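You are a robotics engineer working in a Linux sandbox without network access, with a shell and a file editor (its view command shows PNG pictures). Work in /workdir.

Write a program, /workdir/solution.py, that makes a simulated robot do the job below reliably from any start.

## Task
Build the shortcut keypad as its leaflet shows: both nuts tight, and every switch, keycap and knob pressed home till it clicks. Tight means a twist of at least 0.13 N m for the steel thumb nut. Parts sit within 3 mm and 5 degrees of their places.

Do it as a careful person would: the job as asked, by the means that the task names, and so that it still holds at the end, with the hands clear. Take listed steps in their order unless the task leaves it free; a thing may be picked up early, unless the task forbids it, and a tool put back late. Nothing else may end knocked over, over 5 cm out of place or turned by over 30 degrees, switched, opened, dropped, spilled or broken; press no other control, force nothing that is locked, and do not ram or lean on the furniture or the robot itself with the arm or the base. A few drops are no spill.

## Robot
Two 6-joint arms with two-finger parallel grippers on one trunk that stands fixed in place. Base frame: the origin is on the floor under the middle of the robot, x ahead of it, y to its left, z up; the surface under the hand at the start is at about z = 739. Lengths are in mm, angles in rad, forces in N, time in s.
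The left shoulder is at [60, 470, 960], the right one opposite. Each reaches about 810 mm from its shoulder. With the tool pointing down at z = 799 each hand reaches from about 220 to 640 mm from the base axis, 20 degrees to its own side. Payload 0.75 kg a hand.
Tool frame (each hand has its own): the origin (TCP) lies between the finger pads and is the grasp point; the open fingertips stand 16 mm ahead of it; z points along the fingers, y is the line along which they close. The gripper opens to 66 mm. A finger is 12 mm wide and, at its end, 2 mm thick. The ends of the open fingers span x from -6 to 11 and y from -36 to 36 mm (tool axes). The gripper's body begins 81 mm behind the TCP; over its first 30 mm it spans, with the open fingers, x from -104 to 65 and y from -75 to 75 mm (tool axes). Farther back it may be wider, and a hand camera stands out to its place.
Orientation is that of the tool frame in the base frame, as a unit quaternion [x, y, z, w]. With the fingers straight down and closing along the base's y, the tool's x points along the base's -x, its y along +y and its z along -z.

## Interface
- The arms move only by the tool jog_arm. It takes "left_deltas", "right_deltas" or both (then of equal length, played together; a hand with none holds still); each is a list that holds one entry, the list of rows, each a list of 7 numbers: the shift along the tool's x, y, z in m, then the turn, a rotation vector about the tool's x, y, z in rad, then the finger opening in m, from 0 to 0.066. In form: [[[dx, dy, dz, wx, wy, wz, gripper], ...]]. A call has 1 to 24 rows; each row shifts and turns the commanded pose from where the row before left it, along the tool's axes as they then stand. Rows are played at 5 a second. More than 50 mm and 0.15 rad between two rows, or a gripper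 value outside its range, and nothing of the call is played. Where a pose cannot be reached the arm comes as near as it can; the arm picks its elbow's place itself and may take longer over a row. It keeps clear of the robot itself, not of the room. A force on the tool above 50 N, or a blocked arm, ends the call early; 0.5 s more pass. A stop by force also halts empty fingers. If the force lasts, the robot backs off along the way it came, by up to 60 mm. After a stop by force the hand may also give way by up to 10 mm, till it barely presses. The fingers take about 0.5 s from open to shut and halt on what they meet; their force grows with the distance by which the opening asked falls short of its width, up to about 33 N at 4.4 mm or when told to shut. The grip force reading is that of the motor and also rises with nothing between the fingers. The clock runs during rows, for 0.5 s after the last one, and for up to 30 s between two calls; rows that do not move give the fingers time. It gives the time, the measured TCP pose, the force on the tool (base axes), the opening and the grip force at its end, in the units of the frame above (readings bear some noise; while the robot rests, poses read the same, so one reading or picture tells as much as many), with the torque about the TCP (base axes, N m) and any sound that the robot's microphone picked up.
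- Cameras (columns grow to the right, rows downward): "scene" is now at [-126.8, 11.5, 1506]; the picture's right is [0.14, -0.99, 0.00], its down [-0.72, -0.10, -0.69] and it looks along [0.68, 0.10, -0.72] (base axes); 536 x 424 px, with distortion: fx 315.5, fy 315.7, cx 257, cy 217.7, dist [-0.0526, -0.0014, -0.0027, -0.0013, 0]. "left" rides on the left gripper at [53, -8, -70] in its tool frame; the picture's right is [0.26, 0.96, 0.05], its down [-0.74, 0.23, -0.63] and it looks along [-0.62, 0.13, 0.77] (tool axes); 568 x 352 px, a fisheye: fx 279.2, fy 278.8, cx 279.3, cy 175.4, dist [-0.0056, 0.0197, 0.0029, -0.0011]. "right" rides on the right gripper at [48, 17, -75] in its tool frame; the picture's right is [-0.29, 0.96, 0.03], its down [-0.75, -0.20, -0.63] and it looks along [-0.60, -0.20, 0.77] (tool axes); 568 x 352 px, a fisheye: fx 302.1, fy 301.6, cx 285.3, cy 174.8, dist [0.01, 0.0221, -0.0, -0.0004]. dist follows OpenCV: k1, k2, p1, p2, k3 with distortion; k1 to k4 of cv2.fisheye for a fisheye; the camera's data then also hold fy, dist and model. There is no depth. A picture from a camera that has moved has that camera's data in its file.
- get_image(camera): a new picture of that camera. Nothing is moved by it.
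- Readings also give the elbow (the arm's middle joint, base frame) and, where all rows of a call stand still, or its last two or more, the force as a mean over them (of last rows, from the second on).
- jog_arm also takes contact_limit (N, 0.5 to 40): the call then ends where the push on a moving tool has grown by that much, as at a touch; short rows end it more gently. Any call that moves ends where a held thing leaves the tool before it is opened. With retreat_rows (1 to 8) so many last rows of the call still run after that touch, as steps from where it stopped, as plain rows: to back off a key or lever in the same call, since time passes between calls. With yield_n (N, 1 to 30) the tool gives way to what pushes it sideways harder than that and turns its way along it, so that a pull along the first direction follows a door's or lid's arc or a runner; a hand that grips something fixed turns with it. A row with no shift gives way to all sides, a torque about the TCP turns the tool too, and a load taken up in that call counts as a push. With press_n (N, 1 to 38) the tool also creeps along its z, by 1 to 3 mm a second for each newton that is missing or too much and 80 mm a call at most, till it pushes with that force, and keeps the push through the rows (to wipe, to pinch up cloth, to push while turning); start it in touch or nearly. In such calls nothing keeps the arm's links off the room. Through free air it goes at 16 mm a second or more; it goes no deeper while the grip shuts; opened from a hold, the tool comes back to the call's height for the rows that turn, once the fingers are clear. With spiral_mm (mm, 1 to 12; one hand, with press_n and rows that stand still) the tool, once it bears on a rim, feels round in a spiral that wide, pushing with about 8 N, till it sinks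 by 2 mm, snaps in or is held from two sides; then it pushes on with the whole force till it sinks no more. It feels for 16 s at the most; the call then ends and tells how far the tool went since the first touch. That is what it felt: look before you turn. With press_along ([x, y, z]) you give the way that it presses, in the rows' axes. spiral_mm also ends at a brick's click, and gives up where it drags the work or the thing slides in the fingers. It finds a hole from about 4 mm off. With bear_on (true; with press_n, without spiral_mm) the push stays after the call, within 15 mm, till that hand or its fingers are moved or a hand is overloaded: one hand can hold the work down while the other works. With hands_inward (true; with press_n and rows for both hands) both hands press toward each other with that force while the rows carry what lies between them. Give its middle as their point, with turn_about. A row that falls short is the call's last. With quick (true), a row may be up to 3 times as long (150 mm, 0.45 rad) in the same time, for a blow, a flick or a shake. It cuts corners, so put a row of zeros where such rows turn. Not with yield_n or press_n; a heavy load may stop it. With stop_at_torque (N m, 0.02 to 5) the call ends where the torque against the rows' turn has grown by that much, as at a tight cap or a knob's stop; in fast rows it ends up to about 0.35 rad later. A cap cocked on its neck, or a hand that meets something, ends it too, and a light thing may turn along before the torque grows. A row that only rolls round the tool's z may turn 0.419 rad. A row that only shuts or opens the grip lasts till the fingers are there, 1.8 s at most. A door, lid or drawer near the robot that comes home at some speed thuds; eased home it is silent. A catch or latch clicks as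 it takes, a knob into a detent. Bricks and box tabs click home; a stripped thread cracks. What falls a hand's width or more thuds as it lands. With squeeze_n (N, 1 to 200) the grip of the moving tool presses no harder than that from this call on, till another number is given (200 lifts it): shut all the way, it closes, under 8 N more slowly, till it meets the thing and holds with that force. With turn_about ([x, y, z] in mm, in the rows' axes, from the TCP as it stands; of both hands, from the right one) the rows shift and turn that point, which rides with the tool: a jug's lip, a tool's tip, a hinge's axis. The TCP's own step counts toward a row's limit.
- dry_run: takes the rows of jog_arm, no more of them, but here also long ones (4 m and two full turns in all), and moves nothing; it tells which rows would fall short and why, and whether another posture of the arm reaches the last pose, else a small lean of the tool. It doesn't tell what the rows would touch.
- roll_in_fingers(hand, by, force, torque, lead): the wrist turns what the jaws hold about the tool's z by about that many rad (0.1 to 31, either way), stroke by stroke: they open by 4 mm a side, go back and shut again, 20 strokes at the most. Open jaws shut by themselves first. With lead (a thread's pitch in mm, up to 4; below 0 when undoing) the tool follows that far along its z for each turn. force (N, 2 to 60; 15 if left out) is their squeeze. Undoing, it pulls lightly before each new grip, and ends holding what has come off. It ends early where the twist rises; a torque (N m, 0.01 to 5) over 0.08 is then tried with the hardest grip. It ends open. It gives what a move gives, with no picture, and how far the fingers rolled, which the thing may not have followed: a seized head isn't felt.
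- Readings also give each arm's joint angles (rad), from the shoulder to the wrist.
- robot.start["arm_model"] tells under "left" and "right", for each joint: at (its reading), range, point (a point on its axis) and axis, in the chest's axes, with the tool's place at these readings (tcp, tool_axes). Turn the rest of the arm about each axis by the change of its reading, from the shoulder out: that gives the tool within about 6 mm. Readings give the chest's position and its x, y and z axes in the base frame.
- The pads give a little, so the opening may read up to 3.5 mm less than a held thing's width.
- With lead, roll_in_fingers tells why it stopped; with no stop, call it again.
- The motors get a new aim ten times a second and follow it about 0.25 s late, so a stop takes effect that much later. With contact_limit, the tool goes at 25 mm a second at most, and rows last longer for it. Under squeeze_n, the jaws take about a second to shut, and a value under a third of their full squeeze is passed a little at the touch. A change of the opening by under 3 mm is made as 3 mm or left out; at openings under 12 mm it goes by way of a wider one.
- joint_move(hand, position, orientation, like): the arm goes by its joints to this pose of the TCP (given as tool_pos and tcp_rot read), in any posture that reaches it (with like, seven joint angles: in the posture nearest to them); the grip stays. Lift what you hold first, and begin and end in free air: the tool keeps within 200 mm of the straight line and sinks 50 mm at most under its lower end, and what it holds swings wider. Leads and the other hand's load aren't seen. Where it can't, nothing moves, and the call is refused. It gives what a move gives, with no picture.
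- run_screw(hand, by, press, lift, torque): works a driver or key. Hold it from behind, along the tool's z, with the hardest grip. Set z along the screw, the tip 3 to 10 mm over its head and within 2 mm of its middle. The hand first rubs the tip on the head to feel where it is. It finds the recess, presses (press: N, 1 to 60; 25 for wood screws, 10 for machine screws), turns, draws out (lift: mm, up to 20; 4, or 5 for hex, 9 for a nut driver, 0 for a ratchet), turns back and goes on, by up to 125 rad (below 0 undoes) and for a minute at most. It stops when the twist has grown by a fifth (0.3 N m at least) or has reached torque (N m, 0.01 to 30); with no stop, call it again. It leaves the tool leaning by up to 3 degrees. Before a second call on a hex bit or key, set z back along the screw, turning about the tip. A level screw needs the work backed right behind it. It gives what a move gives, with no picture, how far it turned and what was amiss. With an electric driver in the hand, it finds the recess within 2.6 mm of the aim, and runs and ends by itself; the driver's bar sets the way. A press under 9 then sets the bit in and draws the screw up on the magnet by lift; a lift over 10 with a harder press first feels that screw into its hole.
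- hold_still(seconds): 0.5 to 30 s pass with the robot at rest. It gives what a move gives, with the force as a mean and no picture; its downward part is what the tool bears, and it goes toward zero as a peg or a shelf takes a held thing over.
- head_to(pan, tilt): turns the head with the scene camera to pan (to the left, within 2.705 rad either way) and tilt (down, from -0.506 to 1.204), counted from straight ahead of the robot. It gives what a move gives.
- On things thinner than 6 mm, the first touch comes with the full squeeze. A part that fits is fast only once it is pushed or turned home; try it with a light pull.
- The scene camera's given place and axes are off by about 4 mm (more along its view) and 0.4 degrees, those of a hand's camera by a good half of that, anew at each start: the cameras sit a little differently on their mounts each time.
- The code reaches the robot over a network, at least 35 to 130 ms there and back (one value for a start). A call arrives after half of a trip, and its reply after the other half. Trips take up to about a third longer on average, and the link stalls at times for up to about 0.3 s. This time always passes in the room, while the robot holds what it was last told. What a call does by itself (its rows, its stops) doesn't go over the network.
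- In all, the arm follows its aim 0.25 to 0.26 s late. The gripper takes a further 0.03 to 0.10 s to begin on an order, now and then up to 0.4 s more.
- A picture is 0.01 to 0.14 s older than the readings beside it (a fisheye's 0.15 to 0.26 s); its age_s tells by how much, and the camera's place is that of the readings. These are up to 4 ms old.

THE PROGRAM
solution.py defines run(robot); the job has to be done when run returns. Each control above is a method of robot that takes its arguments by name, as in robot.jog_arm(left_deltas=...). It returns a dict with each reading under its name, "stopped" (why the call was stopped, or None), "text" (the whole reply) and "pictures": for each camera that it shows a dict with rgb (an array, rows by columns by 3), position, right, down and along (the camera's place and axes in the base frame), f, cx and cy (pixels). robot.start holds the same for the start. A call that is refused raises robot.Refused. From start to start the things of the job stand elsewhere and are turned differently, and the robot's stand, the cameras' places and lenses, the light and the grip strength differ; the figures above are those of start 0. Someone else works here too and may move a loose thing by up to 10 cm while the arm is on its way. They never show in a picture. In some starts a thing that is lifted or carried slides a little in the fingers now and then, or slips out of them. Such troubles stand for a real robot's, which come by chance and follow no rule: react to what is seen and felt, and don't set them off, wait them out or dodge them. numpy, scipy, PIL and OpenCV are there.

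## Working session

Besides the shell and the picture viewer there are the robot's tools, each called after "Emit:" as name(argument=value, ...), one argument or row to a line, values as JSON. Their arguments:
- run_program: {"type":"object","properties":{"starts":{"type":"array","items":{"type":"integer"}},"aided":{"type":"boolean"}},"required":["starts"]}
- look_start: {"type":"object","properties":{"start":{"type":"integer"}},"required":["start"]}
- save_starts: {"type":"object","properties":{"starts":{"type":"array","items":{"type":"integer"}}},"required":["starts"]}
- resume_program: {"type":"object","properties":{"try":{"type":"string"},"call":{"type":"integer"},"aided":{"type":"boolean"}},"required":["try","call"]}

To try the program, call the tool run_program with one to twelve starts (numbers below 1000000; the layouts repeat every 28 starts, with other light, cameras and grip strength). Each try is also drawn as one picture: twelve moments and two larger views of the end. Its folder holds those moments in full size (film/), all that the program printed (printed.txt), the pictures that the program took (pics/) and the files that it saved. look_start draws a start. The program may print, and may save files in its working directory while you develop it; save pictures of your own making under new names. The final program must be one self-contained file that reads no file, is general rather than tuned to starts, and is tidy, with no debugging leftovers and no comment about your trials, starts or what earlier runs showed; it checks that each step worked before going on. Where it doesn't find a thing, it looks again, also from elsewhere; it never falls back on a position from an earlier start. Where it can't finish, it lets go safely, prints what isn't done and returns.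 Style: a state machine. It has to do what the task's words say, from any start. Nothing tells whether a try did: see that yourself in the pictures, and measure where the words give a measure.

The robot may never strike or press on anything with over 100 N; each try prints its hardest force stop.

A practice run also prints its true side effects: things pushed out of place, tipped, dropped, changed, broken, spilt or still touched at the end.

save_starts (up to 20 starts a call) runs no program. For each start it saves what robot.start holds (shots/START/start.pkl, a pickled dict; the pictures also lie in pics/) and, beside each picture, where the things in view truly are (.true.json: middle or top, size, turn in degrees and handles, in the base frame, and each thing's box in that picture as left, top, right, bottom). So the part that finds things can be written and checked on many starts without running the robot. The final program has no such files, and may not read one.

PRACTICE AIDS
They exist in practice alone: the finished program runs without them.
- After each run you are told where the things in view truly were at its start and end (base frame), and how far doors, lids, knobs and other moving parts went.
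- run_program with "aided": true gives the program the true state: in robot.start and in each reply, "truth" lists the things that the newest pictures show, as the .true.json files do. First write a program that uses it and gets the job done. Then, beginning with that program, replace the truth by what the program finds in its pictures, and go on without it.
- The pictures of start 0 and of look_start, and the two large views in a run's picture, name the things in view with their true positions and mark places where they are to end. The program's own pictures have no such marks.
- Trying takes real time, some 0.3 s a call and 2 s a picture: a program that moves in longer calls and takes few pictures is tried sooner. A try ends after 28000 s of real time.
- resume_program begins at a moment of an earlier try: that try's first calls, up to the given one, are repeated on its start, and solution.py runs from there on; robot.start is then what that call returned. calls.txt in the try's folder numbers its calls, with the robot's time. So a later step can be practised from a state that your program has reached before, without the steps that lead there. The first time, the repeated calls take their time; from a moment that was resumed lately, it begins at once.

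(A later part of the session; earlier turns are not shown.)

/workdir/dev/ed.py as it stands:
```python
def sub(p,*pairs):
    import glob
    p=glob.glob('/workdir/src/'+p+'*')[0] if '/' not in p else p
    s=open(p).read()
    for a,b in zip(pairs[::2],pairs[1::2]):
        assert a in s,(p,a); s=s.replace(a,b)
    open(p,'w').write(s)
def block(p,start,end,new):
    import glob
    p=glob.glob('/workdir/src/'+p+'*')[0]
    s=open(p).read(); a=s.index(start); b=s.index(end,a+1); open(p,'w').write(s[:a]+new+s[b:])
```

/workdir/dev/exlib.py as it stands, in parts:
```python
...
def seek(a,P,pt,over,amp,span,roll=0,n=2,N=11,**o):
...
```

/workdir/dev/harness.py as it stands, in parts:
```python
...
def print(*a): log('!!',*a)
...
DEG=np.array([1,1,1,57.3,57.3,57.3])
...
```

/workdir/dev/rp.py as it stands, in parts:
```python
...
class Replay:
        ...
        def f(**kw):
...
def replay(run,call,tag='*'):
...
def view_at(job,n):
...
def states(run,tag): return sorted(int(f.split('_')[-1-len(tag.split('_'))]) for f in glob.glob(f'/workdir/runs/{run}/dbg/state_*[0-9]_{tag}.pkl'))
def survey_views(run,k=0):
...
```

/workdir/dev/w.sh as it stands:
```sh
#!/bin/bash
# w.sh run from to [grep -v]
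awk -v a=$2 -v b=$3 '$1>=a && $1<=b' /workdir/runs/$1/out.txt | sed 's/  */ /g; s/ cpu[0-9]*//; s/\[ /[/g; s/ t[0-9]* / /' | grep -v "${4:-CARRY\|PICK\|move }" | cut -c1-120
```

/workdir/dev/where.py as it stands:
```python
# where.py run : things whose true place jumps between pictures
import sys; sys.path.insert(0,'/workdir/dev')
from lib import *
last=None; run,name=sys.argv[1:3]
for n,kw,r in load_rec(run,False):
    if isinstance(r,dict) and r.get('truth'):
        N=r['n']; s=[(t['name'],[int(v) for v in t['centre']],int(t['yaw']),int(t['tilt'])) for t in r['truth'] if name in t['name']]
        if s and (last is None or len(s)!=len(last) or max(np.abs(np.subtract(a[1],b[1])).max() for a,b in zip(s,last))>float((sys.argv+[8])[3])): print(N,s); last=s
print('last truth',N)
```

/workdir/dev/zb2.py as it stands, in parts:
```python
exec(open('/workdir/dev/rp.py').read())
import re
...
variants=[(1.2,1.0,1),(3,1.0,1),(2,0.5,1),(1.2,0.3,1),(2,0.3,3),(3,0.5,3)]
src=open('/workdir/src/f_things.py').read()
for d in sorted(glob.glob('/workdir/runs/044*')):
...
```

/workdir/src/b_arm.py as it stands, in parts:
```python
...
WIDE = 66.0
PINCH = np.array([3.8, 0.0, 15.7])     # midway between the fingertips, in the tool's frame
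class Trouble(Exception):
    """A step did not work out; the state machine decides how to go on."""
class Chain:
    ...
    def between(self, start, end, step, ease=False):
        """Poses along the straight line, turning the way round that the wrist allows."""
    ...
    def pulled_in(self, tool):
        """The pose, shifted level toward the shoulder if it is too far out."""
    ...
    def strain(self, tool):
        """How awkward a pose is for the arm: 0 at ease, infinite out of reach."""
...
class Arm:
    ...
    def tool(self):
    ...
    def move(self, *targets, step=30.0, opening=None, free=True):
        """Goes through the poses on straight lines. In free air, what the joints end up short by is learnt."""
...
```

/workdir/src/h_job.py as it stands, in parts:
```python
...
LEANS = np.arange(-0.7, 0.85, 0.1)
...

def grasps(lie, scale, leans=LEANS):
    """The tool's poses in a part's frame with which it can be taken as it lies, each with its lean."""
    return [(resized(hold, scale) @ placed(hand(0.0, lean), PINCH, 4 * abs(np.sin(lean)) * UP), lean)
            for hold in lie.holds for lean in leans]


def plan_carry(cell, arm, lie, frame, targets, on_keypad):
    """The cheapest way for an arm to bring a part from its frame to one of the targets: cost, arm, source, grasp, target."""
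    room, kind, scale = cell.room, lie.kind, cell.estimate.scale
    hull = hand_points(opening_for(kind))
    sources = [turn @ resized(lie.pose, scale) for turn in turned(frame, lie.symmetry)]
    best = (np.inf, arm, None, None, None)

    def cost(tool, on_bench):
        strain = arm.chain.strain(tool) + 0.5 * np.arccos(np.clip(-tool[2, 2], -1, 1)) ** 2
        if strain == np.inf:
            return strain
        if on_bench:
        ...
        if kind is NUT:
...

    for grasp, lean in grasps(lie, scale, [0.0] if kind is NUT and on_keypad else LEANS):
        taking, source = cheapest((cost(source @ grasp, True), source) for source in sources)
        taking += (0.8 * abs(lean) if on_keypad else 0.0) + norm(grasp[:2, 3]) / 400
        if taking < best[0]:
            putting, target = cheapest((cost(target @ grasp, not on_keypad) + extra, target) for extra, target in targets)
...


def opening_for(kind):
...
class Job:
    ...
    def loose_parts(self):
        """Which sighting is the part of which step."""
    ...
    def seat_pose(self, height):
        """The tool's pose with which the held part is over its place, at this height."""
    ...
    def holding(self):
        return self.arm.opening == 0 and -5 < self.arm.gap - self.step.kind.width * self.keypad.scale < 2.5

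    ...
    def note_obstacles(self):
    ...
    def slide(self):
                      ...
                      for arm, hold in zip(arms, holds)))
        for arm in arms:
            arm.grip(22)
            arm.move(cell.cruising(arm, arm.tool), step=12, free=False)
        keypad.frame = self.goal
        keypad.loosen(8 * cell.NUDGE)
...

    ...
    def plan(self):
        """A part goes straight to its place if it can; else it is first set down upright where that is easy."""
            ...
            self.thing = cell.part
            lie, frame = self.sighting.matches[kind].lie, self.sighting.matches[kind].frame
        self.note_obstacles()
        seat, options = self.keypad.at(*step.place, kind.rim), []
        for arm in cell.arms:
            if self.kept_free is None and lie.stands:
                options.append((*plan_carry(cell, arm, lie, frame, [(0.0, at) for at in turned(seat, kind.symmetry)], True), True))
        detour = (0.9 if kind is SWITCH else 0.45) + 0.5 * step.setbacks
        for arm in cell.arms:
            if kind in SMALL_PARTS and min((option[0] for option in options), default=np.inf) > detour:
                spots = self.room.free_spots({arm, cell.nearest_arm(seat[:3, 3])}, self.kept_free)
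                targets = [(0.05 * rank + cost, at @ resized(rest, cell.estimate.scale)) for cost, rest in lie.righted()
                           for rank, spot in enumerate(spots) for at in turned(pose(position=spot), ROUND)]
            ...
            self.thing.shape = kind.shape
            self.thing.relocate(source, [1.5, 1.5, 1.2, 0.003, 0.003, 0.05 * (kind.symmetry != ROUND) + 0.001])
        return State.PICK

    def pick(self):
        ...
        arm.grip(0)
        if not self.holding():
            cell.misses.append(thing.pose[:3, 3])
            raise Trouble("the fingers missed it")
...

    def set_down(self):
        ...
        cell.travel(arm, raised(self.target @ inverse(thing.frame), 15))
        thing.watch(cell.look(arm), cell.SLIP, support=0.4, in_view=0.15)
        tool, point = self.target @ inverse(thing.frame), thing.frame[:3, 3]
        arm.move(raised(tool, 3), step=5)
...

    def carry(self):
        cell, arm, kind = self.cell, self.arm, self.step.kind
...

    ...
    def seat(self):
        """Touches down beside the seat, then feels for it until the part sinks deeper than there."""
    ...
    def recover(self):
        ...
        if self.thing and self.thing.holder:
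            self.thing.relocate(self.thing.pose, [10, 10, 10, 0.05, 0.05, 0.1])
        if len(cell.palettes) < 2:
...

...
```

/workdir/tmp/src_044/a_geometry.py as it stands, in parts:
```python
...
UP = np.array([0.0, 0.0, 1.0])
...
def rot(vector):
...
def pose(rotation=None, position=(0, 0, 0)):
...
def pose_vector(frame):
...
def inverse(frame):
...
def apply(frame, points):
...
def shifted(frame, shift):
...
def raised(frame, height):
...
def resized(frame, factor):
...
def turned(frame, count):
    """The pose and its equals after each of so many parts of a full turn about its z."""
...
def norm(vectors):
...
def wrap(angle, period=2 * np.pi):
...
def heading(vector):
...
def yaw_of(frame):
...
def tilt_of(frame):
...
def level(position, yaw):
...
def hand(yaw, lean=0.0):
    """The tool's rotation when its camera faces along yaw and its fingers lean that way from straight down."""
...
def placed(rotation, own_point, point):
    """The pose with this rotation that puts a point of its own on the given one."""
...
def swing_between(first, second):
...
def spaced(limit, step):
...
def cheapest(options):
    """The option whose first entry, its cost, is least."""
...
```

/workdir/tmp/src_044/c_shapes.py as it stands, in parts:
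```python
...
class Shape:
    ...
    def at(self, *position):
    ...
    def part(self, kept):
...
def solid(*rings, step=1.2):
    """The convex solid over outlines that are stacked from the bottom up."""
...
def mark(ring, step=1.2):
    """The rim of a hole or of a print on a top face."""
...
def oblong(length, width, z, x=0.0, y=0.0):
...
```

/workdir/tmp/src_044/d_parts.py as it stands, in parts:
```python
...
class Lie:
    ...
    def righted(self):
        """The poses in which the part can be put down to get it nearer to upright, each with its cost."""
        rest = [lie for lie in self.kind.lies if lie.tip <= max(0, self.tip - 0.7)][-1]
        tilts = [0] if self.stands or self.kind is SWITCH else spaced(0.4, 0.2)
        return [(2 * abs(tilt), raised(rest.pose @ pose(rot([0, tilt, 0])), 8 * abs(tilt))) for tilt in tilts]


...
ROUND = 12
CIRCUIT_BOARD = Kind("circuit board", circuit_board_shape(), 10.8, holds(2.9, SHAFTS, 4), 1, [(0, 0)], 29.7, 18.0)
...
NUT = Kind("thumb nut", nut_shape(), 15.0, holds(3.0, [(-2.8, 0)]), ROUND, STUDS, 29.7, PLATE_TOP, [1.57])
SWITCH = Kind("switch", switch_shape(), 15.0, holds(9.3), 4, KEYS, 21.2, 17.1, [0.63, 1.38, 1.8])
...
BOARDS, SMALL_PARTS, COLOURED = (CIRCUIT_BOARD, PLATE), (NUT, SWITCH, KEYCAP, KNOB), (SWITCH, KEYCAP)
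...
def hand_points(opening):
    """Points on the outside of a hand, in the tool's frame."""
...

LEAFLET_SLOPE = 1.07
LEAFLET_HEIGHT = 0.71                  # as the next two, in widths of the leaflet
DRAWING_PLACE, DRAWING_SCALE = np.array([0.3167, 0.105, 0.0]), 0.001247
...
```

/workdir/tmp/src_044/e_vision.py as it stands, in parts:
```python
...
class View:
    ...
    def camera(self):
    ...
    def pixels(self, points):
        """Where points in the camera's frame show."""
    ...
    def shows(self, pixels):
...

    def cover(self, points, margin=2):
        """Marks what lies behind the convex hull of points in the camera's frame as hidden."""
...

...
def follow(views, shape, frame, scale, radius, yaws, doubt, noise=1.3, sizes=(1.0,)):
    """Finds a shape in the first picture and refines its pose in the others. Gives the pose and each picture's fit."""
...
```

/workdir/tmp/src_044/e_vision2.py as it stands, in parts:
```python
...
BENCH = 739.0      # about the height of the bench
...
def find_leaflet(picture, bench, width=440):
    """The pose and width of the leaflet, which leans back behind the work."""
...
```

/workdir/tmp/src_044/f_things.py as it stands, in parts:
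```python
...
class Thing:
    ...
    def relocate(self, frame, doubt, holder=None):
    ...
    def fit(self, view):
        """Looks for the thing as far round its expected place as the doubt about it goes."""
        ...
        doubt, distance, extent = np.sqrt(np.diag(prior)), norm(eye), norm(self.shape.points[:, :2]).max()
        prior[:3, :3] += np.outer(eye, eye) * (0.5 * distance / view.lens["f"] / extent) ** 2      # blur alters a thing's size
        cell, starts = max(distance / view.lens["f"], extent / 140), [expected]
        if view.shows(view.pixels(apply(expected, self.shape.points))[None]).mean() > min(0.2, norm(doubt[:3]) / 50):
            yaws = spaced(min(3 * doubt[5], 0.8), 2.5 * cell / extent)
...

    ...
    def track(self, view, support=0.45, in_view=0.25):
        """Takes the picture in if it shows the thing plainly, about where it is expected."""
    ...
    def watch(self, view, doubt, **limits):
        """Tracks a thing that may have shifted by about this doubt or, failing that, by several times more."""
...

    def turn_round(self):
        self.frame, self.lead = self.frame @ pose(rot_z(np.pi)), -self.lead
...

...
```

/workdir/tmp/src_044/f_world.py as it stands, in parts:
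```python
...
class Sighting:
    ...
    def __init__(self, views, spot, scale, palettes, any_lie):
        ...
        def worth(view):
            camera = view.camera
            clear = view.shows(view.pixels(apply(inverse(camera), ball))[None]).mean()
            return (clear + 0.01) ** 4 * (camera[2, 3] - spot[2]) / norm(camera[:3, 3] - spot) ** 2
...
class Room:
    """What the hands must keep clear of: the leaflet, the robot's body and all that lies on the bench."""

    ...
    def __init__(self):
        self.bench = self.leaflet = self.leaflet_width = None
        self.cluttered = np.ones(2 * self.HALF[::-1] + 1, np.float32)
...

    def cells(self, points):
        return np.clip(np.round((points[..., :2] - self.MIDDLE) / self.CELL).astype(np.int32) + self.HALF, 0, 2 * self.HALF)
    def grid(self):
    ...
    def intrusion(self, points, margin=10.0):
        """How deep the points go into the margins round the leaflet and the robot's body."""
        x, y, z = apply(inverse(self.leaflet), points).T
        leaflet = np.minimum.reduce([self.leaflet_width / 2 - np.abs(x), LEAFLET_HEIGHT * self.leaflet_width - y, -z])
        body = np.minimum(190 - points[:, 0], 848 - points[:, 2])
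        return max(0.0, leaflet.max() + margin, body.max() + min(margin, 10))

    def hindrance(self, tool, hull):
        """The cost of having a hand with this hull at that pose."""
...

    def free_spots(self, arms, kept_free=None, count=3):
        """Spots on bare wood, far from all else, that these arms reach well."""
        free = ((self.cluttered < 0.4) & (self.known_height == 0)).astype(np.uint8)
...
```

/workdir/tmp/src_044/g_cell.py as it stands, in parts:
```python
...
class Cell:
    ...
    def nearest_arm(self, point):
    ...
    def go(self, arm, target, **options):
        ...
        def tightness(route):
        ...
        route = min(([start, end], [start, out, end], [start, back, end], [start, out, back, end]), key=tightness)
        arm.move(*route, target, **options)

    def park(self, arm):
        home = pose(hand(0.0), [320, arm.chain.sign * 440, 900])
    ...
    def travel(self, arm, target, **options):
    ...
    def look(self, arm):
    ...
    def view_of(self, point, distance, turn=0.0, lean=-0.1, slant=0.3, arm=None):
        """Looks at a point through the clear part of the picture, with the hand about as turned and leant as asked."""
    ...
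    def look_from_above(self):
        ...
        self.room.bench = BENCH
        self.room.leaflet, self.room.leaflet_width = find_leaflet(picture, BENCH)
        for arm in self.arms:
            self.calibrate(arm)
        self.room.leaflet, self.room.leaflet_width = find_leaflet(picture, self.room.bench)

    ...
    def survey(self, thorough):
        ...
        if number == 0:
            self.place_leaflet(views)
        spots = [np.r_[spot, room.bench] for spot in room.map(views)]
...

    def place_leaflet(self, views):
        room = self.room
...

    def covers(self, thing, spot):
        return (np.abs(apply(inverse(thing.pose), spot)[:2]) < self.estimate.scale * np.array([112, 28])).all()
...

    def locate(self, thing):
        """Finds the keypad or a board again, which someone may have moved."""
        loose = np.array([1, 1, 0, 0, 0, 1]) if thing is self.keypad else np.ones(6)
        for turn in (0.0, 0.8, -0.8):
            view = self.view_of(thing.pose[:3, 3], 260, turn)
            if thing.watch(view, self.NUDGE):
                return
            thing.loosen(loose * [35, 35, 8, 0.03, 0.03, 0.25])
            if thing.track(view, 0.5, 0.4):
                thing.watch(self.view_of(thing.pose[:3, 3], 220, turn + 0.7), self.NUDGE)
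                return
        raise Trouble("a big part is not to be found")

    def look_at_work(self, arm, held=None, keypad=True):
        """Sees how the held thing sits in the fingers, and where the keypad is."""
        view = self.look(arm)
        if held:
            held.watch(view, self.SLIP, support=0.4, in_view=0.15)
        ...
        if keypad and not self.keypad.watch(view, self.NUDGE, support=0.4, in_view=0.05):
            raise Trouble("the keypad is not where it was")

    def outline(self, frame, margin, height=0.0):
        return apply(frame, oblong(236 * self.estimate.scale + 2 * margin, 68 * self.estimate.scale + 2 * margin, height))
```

```bash
cd /workdir && python3 - <<'E'
exec(open('dev/ed.py').read())
sub('f_things',"""        prior[:3, :3] += np.outer(eye, eye) * (0.5 * distance / view.lens["f"] / extent) ** 2      # blur alters a thing's size
""","""        blur = (1.5 if extent < 20 else 0.5) * distance / view.lens["f"]        # it alters a thing's size
        prior[:3, :3] += np.outer(eye, eye) * (blur / extent) ** 2
""")
sub('h_job',"""            self.thing.relocate(source, [1.5, 1.5, 1.2,""","""            self.thing.relocate(source, [1.5, 1.5, 2.0,""",
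"""            lie, frame = self.sighting.matches[kind].lie, self.sighting.matches[kind].frame
""","""            lie, frame = self.sighting.matches[kind].lie, self.sighting.matches[kind].frame
            if frame[2, 3] < self.room.bench + 4.5:
                frame = raised(frame, 0.7 * (self.room.bench - frame[2, 3]))
""",
"""        detour = (0.9 if kind is SWITCH else 0.45) + 0.5 * step.setbacks
        for arm in cell.arms:
            if kind in SMALL_PARTS and min((option[0] for option in options), default=np.inf) > detour:
                spots = self.room.free_spots({arm, cell.nearest_arm(seat[:3, 3])}, self.kept_free)
""","""        fitter = cell.nearest_arm(seat[:3, 3])
        for arm in cell.arms:
            detour = (0.9 if kind is SWITCH else 0.45) + (0.5 if arm is fitter else 1.0) * step.setbacks
            if kind in SMALL_PARTS and min((option[0] for option in options), default=np.inf) > detour:
                spots = self.room.free_spots(arm, fitter, self.kept_free)
""")
sub('f_world','''    def free_spots(self, arms, kept_free=None, count=3):
        """Spots on bare wood, far from all else, that these arms reach well."""''','''    def free_spots(self, giver, taker, kept_free=None, count=3):
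        """Spots on bare wood, far from all else, that one arm reaches and the other reaches with ease."""''',
"""        for arm in arms:
            distance = norm(grid - arm.chain.shoulder[:2])
            cost += np.clip(np.abs(distance - 450) - 110, 0, None) / 150 + np.abs(grid[..., 0] - 390) / 1500
""","""        for arm, leeway in ((giver, 150), (taker, 25)):
            distance = norm(grid - arm.chain.shoulder[:2])
            cost += np.clip(np.abs(distance - 440) - 120, 0, None) / leeway + np.abs(grid[..., 0] - 390) / 1500
""",
"self.bench = self.leaflet = self.leaflet_width = None","self.bench = self.leaflet = self.leaflet_width = self.modem = None",
'''        """How deep the points go into the margins round the leaflet and the robot's body."""''','''        """How deep the points go into the margins round the leaflet, the modem and the robot's body."""''',
"""        body = np.minimum(190 - points[:, 0], 848 - points[:, 2])
        return max(0.0, leaflet.max() + margin, body.max() + min(margin, 10))""",
"""        modem = (MODEM_SIZE * [0.5, 0.5, 1] - np.abs(apply(inverse(self.modem), points))).min(1)
        body = np.minimum(190 - points[:, 0], 848 - points[:, 2])
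        return max(0.0, leaflet.max() + margin, 2 * modem.max() + margin, body.max() + min(margin, 10))""",
'''    def cells(self, points):''','''    def note_leaflet(self, frame, width):
        self.leaflet, self.leaflet_width = frame, width
        self.modem = level([*frame[:2, 3], self.bench], yaw_of(frame)) @ pose(position=MODEM_PLACE)

    def cells(self, points):''',
"the leaflet, the robot's body and all that lies on the bench","the leaflet, the robot's body and all that stands on the bench")
sub('d_parts',"LEAFLET_SLOPE = 1.07\n","MODEM_SIZE, MODEM_PLACE = np.array([87.0, 100.0, 60.0]), (415, 45, 0)      # the place is rough, counted from the leaflet\nLEAFLET_SLOPE = 1.07\n")
sub('g_cell',"self.room.leaflet, self.room.leaflet_width = find_leaflet(picture, BENCH)","self.room.note_leaflet(*find_leaflet(picture, BENCH))",
"self.room.leaflet, self.room.leaflet_width = find_leaflet(picture, self.room.bench)","self.room.note_leaflet(*find_leaflet(picture, self.room.bench))",
"self.place_leaflet(views)","self.place_fixtures(views)")
block('g_cell',"    def place_leaflet","    def covers",'''    def place_fixtures(self, views):
        """Finds more nearly where the leaflet stands, and the modem beside it."""
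        def find(shape, guess, *limits):
            best = sorted(views, key=lambda view: view.share_shown(inverse(view.camera) @ guess, shape.points), reverse=True)
            return follow(best[:6], shape, guess, 1.0, *limits)[0]

        room, (length, width, height) = self.room, MODEM_SIZE
        sheet = mark(oblong(room.leaflet_width, 300, 0, y=150), 6)
        room.note_leaflet(find(sheet.part(sheet.points[:, 1] < 160), room.leaflet, 35, spaced(0.02, 0.02),
                               [10, 10, 10, 0.003, 0.03, 0.02], 4.0), room.leaflet_width)
        room.modem = find(solid(oblong(length, width, 0), oblong(length, width, height), step=4), room.modem, 50,
                          spaced(0.06, 0.03), [10, 10, 2, 0.003, 0.003, 0.03], 2.0)

''')
sub('/workdir/src/e_vision.py','''    def cover(self''','''    def share_shown(self, frame, points):
        return self.shows(self.pixels(apply(frame, points))[None]).mean()

    def cover(self''')
sub('f_things',"view.shows(view.pixels(apply(expected, self.shape.points))[None]).mean()","view.share_shown(expected, self.shape.points)")
sub('f_world',"view.shows(view.pixels(apply(inverse(camera), ball))[None]).mean()","view.share_shown(inverse(camera), ball)")
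sub('g_cell',"""        arm.move(*route, target, **options)
""","""        for board in self.boards.values():
            if board.holder is arm:     # it is kept level
                route = [pose(rot(swing_between((tool @ board.frame)[:3, 2], UP)) @ tool[:3, :3], tool[:3, 3])
                         for leg in zip(route, route[1:]) for tool in arm.chain.between(*leg, 25)]
        arm.move(start, *route, target, **options)
""")
E
grep -n "route" src/g_cell.py; dev/w.sh 044_start39 170 260 xx | head -40
```

```text
40:        def tightness(route):
42:                       for leg in zip(route, route[1:]) for tool in arm.chain.between(*leg, 25)[:-1])
44:        route = min(([start, end], [start, out, end], [start, back, end], [start, out, back, end]), key=tightness)
47:                route = [pose(rot(swing_between((tool @ board.frame)[:3, 2], UP)) @ tool[:3, :3], tool[:3, 3])
48:                         for leg in zip(route, route[1:]) for tool in arm.chain.between(*leg, 25)]
49:        arm.move(start, *route, target, **options)
171 PLAN right direct lean 0.21 at [345. -242. 755.] hind 0.00
171 PICK circuit board
178 gap 9.7
179 CARRY circuit board
181 !! circuit board: the keypad is not where it was
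181 RECOVER circuit board
184 SET_DOWN circuit board
191 unsettled [-0.24 0.42 0.67 -0. ]
193 RECOVER circuit board
199 MAKE_ROOM circuit board
199 keypad [545. -75.] -> [545. -75.]
199 FIND circuit board
201 PLAN right direct lean 0.21 at [346. -242. 756.] hind 0.00
201 PICK circuit board
210 gap 9.7
211 CARRY circuit board
212 move right [483. -120. 813.] miss [3.4 3.6 3. ]
213 !! circuit board: the keypad is not where it was
213 RECOVER circuit board
216 SET_DOWN circuit board
224 RECOVER circuit board
230 MAKE_ROOM circuit board
230 keypad [546. -75.] -> [546. -75.]
230 FIND circuit board
232 PLAN right direct lean 0.21 at [346. -242. 756.] hind 0.00
232 PICK circuit board
241 gap 9.7
242 CARRY circuit board
243 move right [484. -120. 813.] miss [5.2 4.2 4.8]
244 !! circuit board: the keypad is not where it was
244 RECOVER circuit board
247 SET_DOWN circuit board
254 RECOVER circuit board
260 MAKE_ROOM circuit board
260 keypad [546. -75.] -> [546. -75.]
260 FIND circuit board
```

```bash
cd /workdir && python3 dev/show.py 044_start39 2 0.9 181 213 2>&1 | tail -2
```

```text
[181, 213]
```

View /workdir/tmp/m.png

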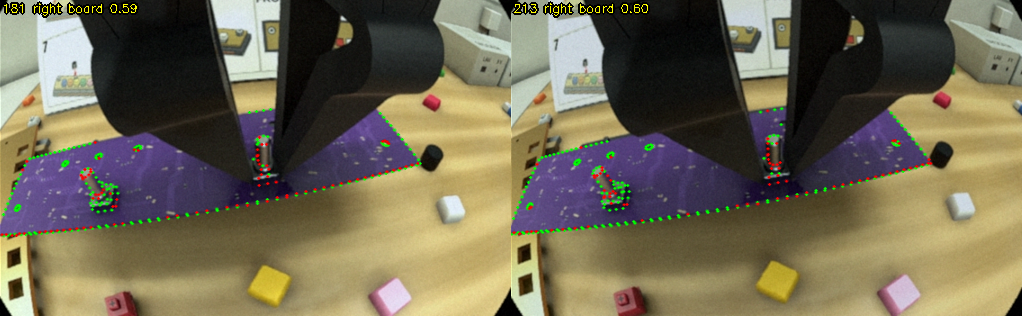

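```bash
cd /workdir && python3 - <<'E'
exec(open('dev/ed.py').read())
block('g_cell',"        def tightness(route):","    def park",'''        def along(route):
            return [tool for leg in zip([start] + route, route) for tool in arm.chain.between(*leg, 25)]

        route = min(([end], [out, end], [back, end], [out, back, end]),
                    key=lambda route: sum(self.room.intrusion(apply(tool, hull), 25) ** 2 for tool in along(route)[:-1]))
        for board in self.boards.values():
            if board.holder is arm:     # it is kept level
                route = [pose(rot(swing_between((tool @ board.frame)[:3, 2], UP)) @ tool[:3, :3], tool[:3, 3]) for tool in along(route)]
        arm.move(start, *route, target, **options)

''')
block('h_job',"    def carry(self):","        if not self.holding():\n            raise Trouble(\"it has slipped\")",'''    def viewing_shift(self):
        """How far beside its place a board is best held for the camera to see the keypad past it."""
        arm, keypad, hull, view = self.arm, self.keypad, hand_points(WIDE), self.cell.look_at_work(self.arm, self.thing, False)

        def cost(shift):
            tool = arm.chain.pulled_in(shifted(self.seat_pose(self.step.kind.rim + 20), shift))
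            shown = view.share_shown(inverse(tool @ arm.mount) @ keypad.pose, keypad.shape.points * keypad.scale)
            return (min(arm.chain.strain(tool), 3) + self.room.intrusion(apply(tool, hull)) + norm(shift) / 30) / 20 - shown

        return min((keypad.pose[:3, 1] * across for across in spaced(60, 20)), key=cost)

    def carry(self):
        cell, arm, kind = self.cell, self.arm, self.step.kind
        aside = self.viewing_shift() if kind in BOARDS else 0
        cell.travel(arm, shifted(self.seat_pose(kind.rim + 26), aside))
        cell.look_at_work(arm, self.thing)
        arm.move(shifted(self.seat_pose(kind.rim + (18 if kind in BOARDS else 9)), aside), step=12)
        cell.look_at_work(arm, self.thing)
''')
sub('g_cell','''            raise Trouble("the keypad is not where it was")
''','''            raise Trouble("the keypad is not where it was")
        return view
''')
sub('h_job',"        thing.watch(cell.look(arm), cell.SLIP, support=0.4, in_view=0.15)\n","        cell.look_at_work(arm, thing, False)\n")
E
dev/w.sh 044_start33 100 260 xx | head -50
```

```text
103 gap 14.3
104 SET_DOWN thumb nut 1
112 unsettled [0.59 0.23 0.54 -0. ]
118 inspect thumb nut 0.71 tip0.0 [534.6 459.3 5. ] col1 0.25
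118 MAKE_ROOM circuit board
118 keypad [506. 79.] -> [456. 19.]
118 FIND thumb nut 2
123 inspect thumb nut 0.81 tip0.0 [481.9 -75.2 -0.5] col1 0.14
123 PLAN right via [398. -429.] lean 0.10 at [482. -76. 759.] hind 0.00
123 PICK thumb nut 2
131 gap 14.3
132 SET_DOWN thumb nut 2
144 inspect thumb nut 0.74 tip0.0 [396.7 -429.8 -1.5] col1 0.21
144 MAKE_ROOM circuit board
144 keypad [506. 79.] -> [456. 19.]
144 SLIDE circuit board
150 gap 11.0
153 fit keypad s0.46 v0.82 m0.6 [0.1 -0.4 -0.1 -0.1 0. -0.1]
158 unsettled [-0.42 -0.77 0.39 0. ]
159 gap 11.0
167 MAKE_ROOM circuit board
167 keypad [461. 25.] -> [461. 5.]
167 FIND circuit board
170 PLAN right direct lean -0.30 at [348. -59. 758.] hind 0.00
170 PICK circuit board
177 gap 9.7
178 CARRY circuit board
180 >> stopped in row 11 (right hand): the held thing left the tool; the commanded pose is now the measured one
180 !! circuit board: the right arm was stopped: stopped in row 11 (right hand): the held thing left the tool; the comma
180 RECOVER circuit board
184 move right [426. -20. 826.] miss [-0.6 -0.5 -5.4]
187 MAKE_ROOM circuit board
187 keypad [460. 25.] -> [460. 25.]
187 FIND circuit board
189 fit board s0.41 v0.95 m4.3 [-13.7 33.1 -23.9 -2.1 1.2 0.6]
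189 fit board s0.42 v0.95 m4.1 [-13.6 33.2 -24.2 -2. 1.2 0.6]
189 fit board s0.42 v0.95 m2.2 [-13.5 33.9 -25.6 -1.4 0.6 0.3]
191 fit board s0.42 v0.97 m2.1 [9.4 32.2 -22.8 -2.4 0.6 0.4]
191 fit board s0.42 v0.97 m2.1 [9.3 32.2 -22.8 -2.3 0.5 0.3]
191 fit board s0.42 v1.00 m2.3 [-5.3 36.9 -32.4 1.5 1.1 0.7]
193 fit board s0.43 v0.76 m1.9 [-16. 41.5 -25.3 -1.6 1.3 0.4]
193 fit board s0.43 v0.76 m1.9 [-15.9 41.5 -25.3 -1.6 1.3 0.4]
193 fit board s0.43 v0.76 m1.7 [-15.5 41.7 -25.8 -1.3 1.4 0.4]
193 !! circuit board: a big part is not to be found
193 RECOVER circuit board
199 MAKE_ROOM circuit board
199 keypad [460. 25.] -> [460. 25.]
199 FIND circuit board
201 fit board s0.43 v0.95 m1.8 [-10.5 35.8 -29.6 0.2 1.2 0.7]
201 fit board s0.43 v0.95 m1.8 [-10.5 35.8 -29.6 0.2 1.2 0.7]
```

```bash
cd /workdir && grep -h -H "!!" runs/04[1-4]*/out.txt | grep "left the tool\|slipped\|no longer" | cut -c6-140; python3 dev/show.py 044_start33 2 0.9 189 191 plain | tail -1; python3 dev/where.py 044_start33 "circuit" | tail -5
```

```text
041_start31/out.txt:266 t427 !! thumb nut 1: it is no longer there
042_start37/out.txt:940 t1309 !! switch 4: it is no longer there
043_start34/out.txt:904 t1422 !! switch 6: it is no longer there
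043_start34/out.txt:921 t1456 !! switch 6: it is no longer there
043_start34/out.txt:939 t1494 !! switch 6: it is no longer there
043_start38/out.txt:102 t181 !! thumb nut 1: it is no longer there
043_start38/out.txt:848 t1268 !! switch 5: the left arm was stopped: stopped in row 16 (left hand): the held thing left the tool; the c
043_start41/out.txt:591 t956 !! thumb nut 1: the left arm was stopped: stopped in row 2 (left hand): the held thing left the tool; the 
044_start30/out.txt:1849 t2810 !! knob 2: the right arm was stopped: stopped in row 3 (right hand): the held thing left the tool; the c
044_start33/out.txt:180 t314 !! circuit board: the right arm was stopped: stopped in row 11 (right hand): the held thing left the tool;
044_start35/out.txt:529 t917 !! thumb nut 1: the left arm was stopped: stopped in row 1 (left hand): the held thing left the tool; the 
044_start35/out.txt:1546 t2632 !! keycap 4: it is no longer there
044_start38/out.txt:245 t420 !! keycap 6: the left arm was stopped: stopped in row 4 (left hand): the held thing left the tool; the com
[189, 191]
0 [('keypad circuit board', [366, -99, 751], 100, 0)]
178 [('keypad circuit board', [366, -101, 774], 99, 0)]
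179 [('keypad circuit board', [353, -27, 805], -31, 16)]
180 [('keypad circuit board', [389, 20, 763], -84, 16)]
last truth 247
```

View /workdir/tmp/m.png

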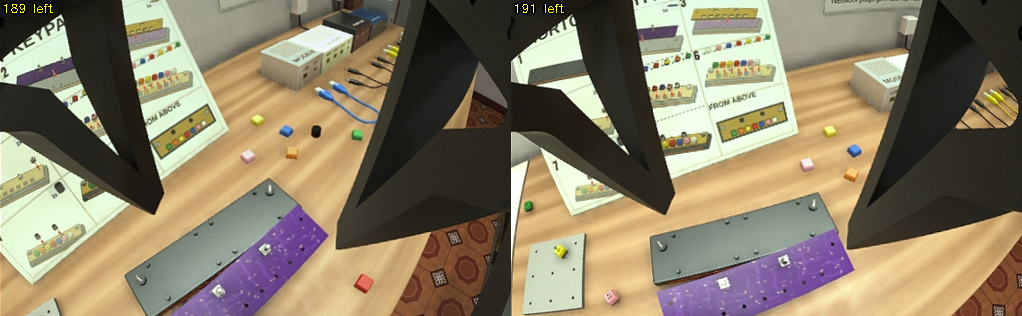

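```bash
cd /workdir && python3 - <<'E'
exec(open('dev/ed.py').read())
sub('f_things','max(distance / view.lens["f"], extent / 140), [expected]','max(distance / view.lens["f"], extent / 140, doubt[0] / 18), [expected]')
E
cat > tmp/t.py <<'E'
exec(open('/workdir/dev/rp.py').read())
run='044_start33'
for n in (189,191,193):
    j=replay(run,187,'CHOOSE'); th=j.cell.boards[CIRCUIT_BOARD]; v=view_at(j,n); P=th.pose
    builtins.print(n,pose_vector(P)*DEG,j.room.bench)
    for tilt in ([0,0],[0.25,0],[-0.25,0]):
        t=time.time()
        th.relocate(level([*P[:2,3],j.room.bench+12],yaw_of(P))@pose(rot([*tilt,0])),[35,35,12,0.12,0.06,0.3]); f=th.fit(v)
        W=v.camera@resized(f.pose,th.scale)
        builtins.print('  ',tilt,'%.2f %.2f %.1f'%(f.support,f.in_view,f.surprise),W[:3,3],yaw_of(W)*57.3,tilt_of(W)*57.3,'%.1fs'%(time.time()-t))
E
python3 tmp/t.py
```

```text
189 [410.28  24.34 812.74   0.45  -0.11 -89.33] 739.8398193902163
   [0, 0] 0.41 0.96 2.4 [448.9   32.02 776.53] -88.79868438047964 4.239603553036214 0.5s
   [0.25, 0] 0.79 0.78 1.2 [396.01  21.32 752.13] -84.2737293704788 14.517286549364844 0.5s
   [-0.25, 0] 0.27 0.83 1.0 [408.13  23.4  753.19] -91.76047033461177 20.432139549373467 0.5s
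191 [410.28  24.34 812.74   0.45  -0.11 -89.33] 739.8398193902163
   [0, 0] 0.45 1.00 2.2 [453.24  24.88 767.75] -88.86948237346186 8.994768592775712 0.5s
   [0.25, 0] 0.81 0.85 1.3 [396.18  20.93 753.52] -84.02680804643725 14.209373638918853 0.4s
   [-0.25, 0] 0.34 0.92 1.5 [405.55  22.9  755.77] -89.8111197389539 24.051077963286392 0.5s
193 [410.28  24.34 812.74   0.45  -0.11 -89.33] 739.8398193902163
   [0, 0] 0.64 0.81 1.1 [396.6   20.56 746.9 ] -84.12320171493576 5.400223243194214 0.5s
   [0.25, 0] 0.78 0.81 1.2 [396.04  20.9  751.9 ] -84.11963238378371 15.783637065741237 0.4s
   [-0.25, 0] 0.29 0.80 0.6 [409.14  21.12 747.07] -92.28243496614284 13.943664258012028 0.5s
```

```bash
cd /workdir && python3 - <<'E'
exec(open('dev/ed.py').read())
block('g_cell',"    def locate(self","    def look_at_work",'''    def locate(self, thing):
        """Finds the keypad or a board again: someone may have moved it, or it may have slipped and lean on something."""
        guesses, doubt = [thing.pose], np.array([35, 35, 0.3, 1e-4, 1e-4, 0.3])
        if thing is not self.keypad:
            rest = level([*thing.pose[:2, 3], self.room.bench + 12], yaw_of(thing.pose))
            guesses, doubt = [rest @ pose(rot([tilt, 0, 0])) for tilt in spaced(0.25, 0.25)], doubt + [0, 0, 12, 0.12, 0.06, 0]
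        for turn in (0.0, 0.8, -0.8):
            view = self.view_of(guesses[0][:3, 3], 260, turn)
            if not turn and thing.watch(view, self.NUDGE):
                return
            if thing.seek(view, guesses, doubt):
                thing.watch(self.view_of(thing.pose[:3, 3], 220, turn + 0.7), self.NUDGE)
                return
        thing.relocate(guesses[0], self.NUDGE + 1e-4)
        raise Trouble("a big part is not to be found")

''')
sub('f_things',"    def turn_round(self):",'''    def seek(self, view, guesses, doubt):
        """Tracks a thing afresh, from the likeliest of these poses."""
        def merit(guess):
            self.relocate(guess, doubt)
            fit = self.fit(view)
            return fit.support * min(fit.in_view, 0.5)

        self.relocate(max(guesses, key=merit), doubt)
        return self.track(view, 0.48, 0.4)

    def turn_round(self):''')
sub('h_job',"self.thing.relocate(self.thing.pose, [10, 10, 10, 0.05, 0.05, 0.1])","self.thing.relocate(self.thing.pose, cell.SLIP)")
E
dev/w.sh 044_start35 1000 1075 "move \|press\|snap" | head -50; python3 dev/where.py 044_start35 "pink key s" | tail -8
```

```text
1004 fit keypad s0.54 v0.56 m6.0 [-3.8 -2.7 -1.7 -0.2 0.3 -0.8]
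1004 fit keypad s0.63 v0.91 m3.6 [-2.1 -0.1 1.2 0. -0. -0.1]
1004 sits [0.1 -0.2 18.7 0. -0.8 -0.1] | green key 395 -15 z17 yaw-75 tilt0
1004 PUSH_HOME switch 4
1016 FIND switch 5
1020 inspect switch 0.74 tip0.0 [253.5 309.2 3. ] col5 0.38
1020 PLAN left direct lean -0.30 at [261. 306. 765.] hind 0.04
1020 PICK switch 5
1028 gap 3.9
1028 !! switch 5: the fingers missed it
1028 RECOVER switch 5
1035 fit keypad s0.54 v0.93 m3.9 [-3.3 -1.5 0.3 -0. 0.1 0.1]
1035 FIND switch 5
1040 inspect switch 0.80 tip1.8 [251.1 295.4 -1.8] col5 0.13
1040 !! switch 5: no hand gets at it
1040 RECOVER switch 5
1047 FIND switch 5
1052 inspect switch 0.72 tip1.8 [251. 295.8 -1.5] col5 0.31
1052 !! switch 5: no hand gets at it
1052 RECOVER switch 5
1059 FIND switch 5
1064 inspect switch 0.73 tip1.8 [250.7 295.8 -1. ] col5 0.28
1064 !! switch 5: no hand gets at it
1064 RECOVER switch 5
1071 FIND switch 5
0 [('pink key switch', [250, 313, 746], -23, 0)]
1030 [('pink key switch', [247, 299, 745], -17, 99)]
last truth 1715
```

```bash
cd /workdir && cat >> dev/rp.py <<'E'
def upgrade(j):
    r=j.room
    if getattr(r,'modem',None) is None: r.note_leaflet(r.leaflet,r.leaflet_width)
    return j
E
cat > tmp/t.py <<'E'
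exec(open('/workdir/dev/rp.py').read())
P=builtins.print
j=upgrade(replay('044_start35',1040,'PLAN')); j.thing=j.cell.part; j.note_obstacles(); m=j.sighting.matches[SWITCH]; lie=m.lie; arm=j.cell.arms[0]; room=j.room
P(m.frame[:3,3],yaw_of(m.frame)); hull=hand_points(28); sc=j.keypad.scale
src=m.frame@resized(lie.pose,sc)
spots=room.free_spots(arm,arm); P(spots)
for g,lean in grasps(lie,sc):
    T=src@g; pts=apply(T,hull)
    put=min((arm.chain.strain(t)+room.hindrance(t,hull),np.arccos(-t[2,2])) for t in (at@resized(lie.righted()[0][1],sc)@g for at in turned(pose(position=spots[0]),12)))
    P('%.1f'%lean,'strain %.2f hind %.2f intr %.1f'%(arm.chain.strain(T),room.hindrance(T,hull),room.intrusion(pts)),np.round(put,2))
E
python3 tmp/t.py
```

```text
[251.1  295.42 736.93] -1.8487225423975058
[array([465.  , 122.5 , 738.77]), array([473.75, 102.5 , 738.77]), array([485.  , 120.  , 738.77])]
-0.7 strain 0.01 hind 21.85 intr 46.2 [0.02 0.47]
-0.6 strain 0.01 hind 17.39 intr 41.2 [0.03 0.57]
-0.5 strain 0.01 hind 16.10 intr 39.7 [0.04 0.67]
-0.4 strain 0.01 hind 14.76 intr 38.0 [0.04 0.77]
-0.3 strain 0.01 hind 13.34 intr 36.1 [0.2  0.87]
-0.2 strain 0.01 hind 11.90 intr 34.1 [3.58 0.97]
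-0.1 strain 0.02 hind 10.49 intr 32.0 [14.14  1.07]
-0.0 strain 0.02 hind 9.07 intr 29.7 [25.49  1.17]
0.1 strain 0.03 hind 7.72 intr 27.4 [40.25  1.27]
0.2 strain 0.04 hind 6.43 intr 25.0 [52.59  1.37]
0.3 strain 0.04 hind 5.23 intr 22.6 [ inf 1.47]
0.4 strain 0.05 hind 4.16 intr 20.1 [ inf 1.57]
0.5 strain 0.05 hind 3.24 intr 17.7 [ inf 1.67]
0.6 strain 0.06 hind 2.45 intr 15.3 [ inf 1.77]
0.7 strain inf hind 1.81 intr 12.9 [ inf 1.87]
0.8 strain inf hind 1.42 intr 10.6 [ inf 1.97]
-0.7 strain 0.00 hind 1.52 intr 11.3 [ inf 1.87]
-0.6 strain 0.01 hind 1.96 intr 13.5 [ inf 1.77]
-0.5 strain 0.01 hind 2.63 intr 15.8 [ inf 1.67]
-0.4 strain 0.01 hind 3.42 intr 18.2 [ inf 1.57]
-0.3 strain 0.02 hind 4.35 intr 20.6 [ inf 1.47]
-0.2 strain 0.03 hind 5.42 intr 23.0 [ inf 1.37]
-0.1 strain 0.03 hind 6.60 intr 25.3 [78.05  1.27]
-0.0 strain 0.04 hind 7.84 intr 27.7 [59.02  1.17]
0.1 strain 0.05 hind 9.17 intr 29.9 [41.79  1.07]
0.2 strain 0.05 hind 10.54 intr 32.1 [25.63  0.97]
0.3 strain 0.05 hind 11.91 intr 34.1 [9.5  0.87]
0.4 strain 0.05 hind 13.30 intr 36.1 [0.03 0.77]
0.5 strain 0.05 hind 14.64 intr 37.9 [0.02 0.67]
0.6 strain 0.06 hind 15.95 intr 39.5 [0.03 0.57]
0.7 strain 0.06 hind 17.50 intr 41.3 [0.03 0.47]
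0.8 strain inf hind 23.92 intr 48.4 [0.03 0.37]
```

```bash
cd /workdir && python3 - <<'E'
exec(open('dev/ed.py').read())
block('h_job',"def grasps(","def plan_carry",'''def grasps(lie, scale, to_fit):
    """The tool's poses in a part's frame with which it can be taken as it lies, each with its cost."""
    leans = [0.0] if to_fit and lie.kind is NUT else LEANS
    skews = [0.0] if to_fit or lie.symmetry == ROUND else (0.0, 0.4, -0.4, 0.8, -0.8)
    return [(0.8 * abs(lean) * to_fit + 2.5 * abs(skew) + norm(hold[:2, 3]) / 400,
             resized(hold, scale) @ placed(hand(skew, lean), PINCH, 4 * abs(np.sin(lean)) * UP))
            for skew, hold, lean in itertools.product(skews, lie.holds, leans)]


''')
sub('h_job',"""    for grasp, lean in grasps(lie, scale, [0.0] if kind is NUT and on_keypad else LEANS):
        taking, source = cheapest((cost(source @ grasp, True), source) for source in sources)
        taking += (0.8 * abs(lean) if on_keypad else 0.0) + norm(grasp[:2, 3]) / 400
""","""    for holding, grasp in grasps(lie, scale, on_keypad):
        taking, source = cheapest((holding + cost(source @ grasp, True), source) for source in sources)
""",
"-5 < self.arm.gap - self.step.kind.width * self.keypad.scale < 2.5","-5 < self.arm.gap - self.step.kind.width * self.keypad.scale < (2.5 if self.direct else 9)")
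sub('d_parts',"""        return [(2 * abs(tilt), raised(rest.pose @ pose(rot([0, tilt, 0])), 8 * abs(tilt))) for tilt in tilts]""",
"""        return [(2 * abs(tilt), raised(rest.pose @ pose(rot([0, tilt, 0])), 8 * abs(tilt))) for tilt in tilts] + [(2, self.pose)]""",
'''"""The poses in which the part can be put down to get it nearer to upright, each with its cost."""''','''"""The poses in which the part can be put down, if possible nearer to upright, each with its cost."""''')
E
cat > tmp/t.py <<'E'
exec(open('/workdir/dev/rp.py').read())
P=builtins.print
def show(j):
    t=time.time()
    try: j.plan()
    except Trouble as e: P(j.step,e); return
    T=j.thing.pose@j.grasp; h=hand_points(opening_for(j.step.kind))
    P(j.step,j.thing.pose[:2,3].round(),j.arm.side,j.direct or j.target[:2,3].round(),'tilt %.2f'%np.arccos(-T[2,2]),'hind %.2f intr %.1f strain %.2f'%(j.room.hindrance(T,h),j.room.intrusion(apply(T,h)),j.arm.chain.strain(T)),'skew %.1f'%wrap(heading(j.grasp[:3,1]),np.pi/2),'%.1fs'%(time.time()-t))
j=upgrade(replay('044_start35',1040,'PLAN')); show(j)
for run in ('044_start28','044_start40'):
    j,V=survey_views(run); upgrade(j); j.cell.place_fixtures(V); P(j.room.modem[:3,3],j.room.bench); M=j.room.modem
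    j=replay(run,states(run,'CHOOSE')[-1],'CHOOSE'); K=j.keypad.frame
    j=replay(run,states(run,'CHOOSE')[0],'CHOOSE'); j.room.modem=M; j.keypad.frame=K; j.cell.boards={}
    for s,v in j.loose_parts().items():
        if v.position[0]>570: j.step,j.sighting=s,v; show(j)
E
python3 tmp/t.py
```

```text
switch 5 [253. 303.] left [ 370. -149.] tilt 0.70 hind 0.01 intr 0.0 strain 0.00 skew -0.2 0.3s
[ 743.21 -275.87  736.67] 738.5820809045437
switch 4 [597. 410.] left True tilt 0.00 hind 0.00 intr 0.0 strain 0.01 skew 0.0 0.0s
keycap 1 [605. 324.] left True tilt 0.20 hind 0.00 intr 0.0 strain 0.00 skew 0.0 0.0s
keycap 2 [618. -82.] right True tilt 0.60 hind 0.00 intr 0.0 strain 0.24 skew 0.0 0.2s
keycap 4 [571. -50.] right True tilt 0.50 hind 0.00 intr 0.0 strain 0.07 skew 0.0 0.1s
keycap 7 [ 713. -219.] right [ 405. -242.] tilt 0.70 hind 7.77 intr 27.7 strain 0.63 skew -0.4 0.2s
[ 648.71 -373.65  733.63] 731.3684306806496
thumb nut 2 [ 654. -304.] right [ 331. -119.] tilt 0.80 hind 0.04 intr 1.9 strain 0.04 skew 0.0 0.1s
switch 6 [617. 304.] left True tilt 0.30 hind 0.00 intr 0.0 strain 0.15 skew 0.0 0.0s
switch 7 [ 694. -426.] right [ 331. -119.] tilt 0.70 hind 2.56 intr 12.9 strain 0.04 skew -0.8 0.2s
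```

```bash
cd /workdir && dev/w.sh 044_start35 1160 1440 "move \|press\|snap\|fit \|RECOV\|FIND" | head -40; python3 dev/where.py 044_start35 "white key s" | tail -4; python3 dev/zm.py 044_start35 "white key s" 70 4 1158 1160 1164 1167
```

```text
1160 sits [0. 0. 17.8 0. 0. 0. ] | red key s 394 -43 z16 yaw13 tilt0
1160 !! switch 7: it does not sit at its place
1171 inspect thumb nut 0.53 tip1.6 [526.8 -422.1 -4.6] col1 1.46
1178 inspect keycap 0.24 tip3.1 [577.3 234.1 -4.1] col7 1.33
1178 SURVEY switch 7
1230 parts 9 of 28 missing [] worst 0.53 scale 0.924
1235 inspect thumb nut 0.41 tip0.0 [426.4 -92.2 30.7] col1 1.17
1240 inspect switch 0.74 tip1.8 [251. 296.2 -0.6] col5 0.27
1245 inspect thumb nut 0.50 tip1.6 [526.2 -421.4 0.5] col1 1.55
1245 SURVEY switch 7
1298 parts 9 of 36 missing [] worst 0.87 scale 0.924
1304 inspect switch 0.35 tip1.4 [428.2 -92.6 23.1] col7 1.14
1310 inspect thumb nut 0.06 tip0.0 [698.8 290.4 1.4] col1 2.09
1315 inspect thumb nut 0.26 tip1.6 [343.1 357.4 0.1] col1 1.21
1315 SURVEY switch 7
1367 parts 9 of 41 missing [] worst 0.57 scale 0.924
1372 inspect thumb nut 0.41 tip0.0 [426.3 -92.4 29.4] col1 1.16
1377 inspect switch 0.72 tip1.8 [250.9 296. 0.3] col5 0.34
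1382 inspect thumb nut 0.43 tip1.6 [540.4 -416.2 -2.3] col1 0.92
1382 SURVEY switch 7
1433 parts 9 of 45 missing [] worst 0.75 scale 0.924
1433 !! SKIP switch 7
1438 inspect keycap 0.87 tip0.0 [399.8 -273.3 0.1] col1 0.10
1438 PLAN right via [325. 10.] lean 0.00 at [402. -270. 756.] hind 0.00
1438 PICK keycap 1
1154 [('white key switch', [425, -88, 769], -149, 92)]
1703 [('white key switch', [421, -79, 769], -152, 92)]
1709 [('white key switch', [412, -86, 768], -156, 92)]
last truth 1715
```

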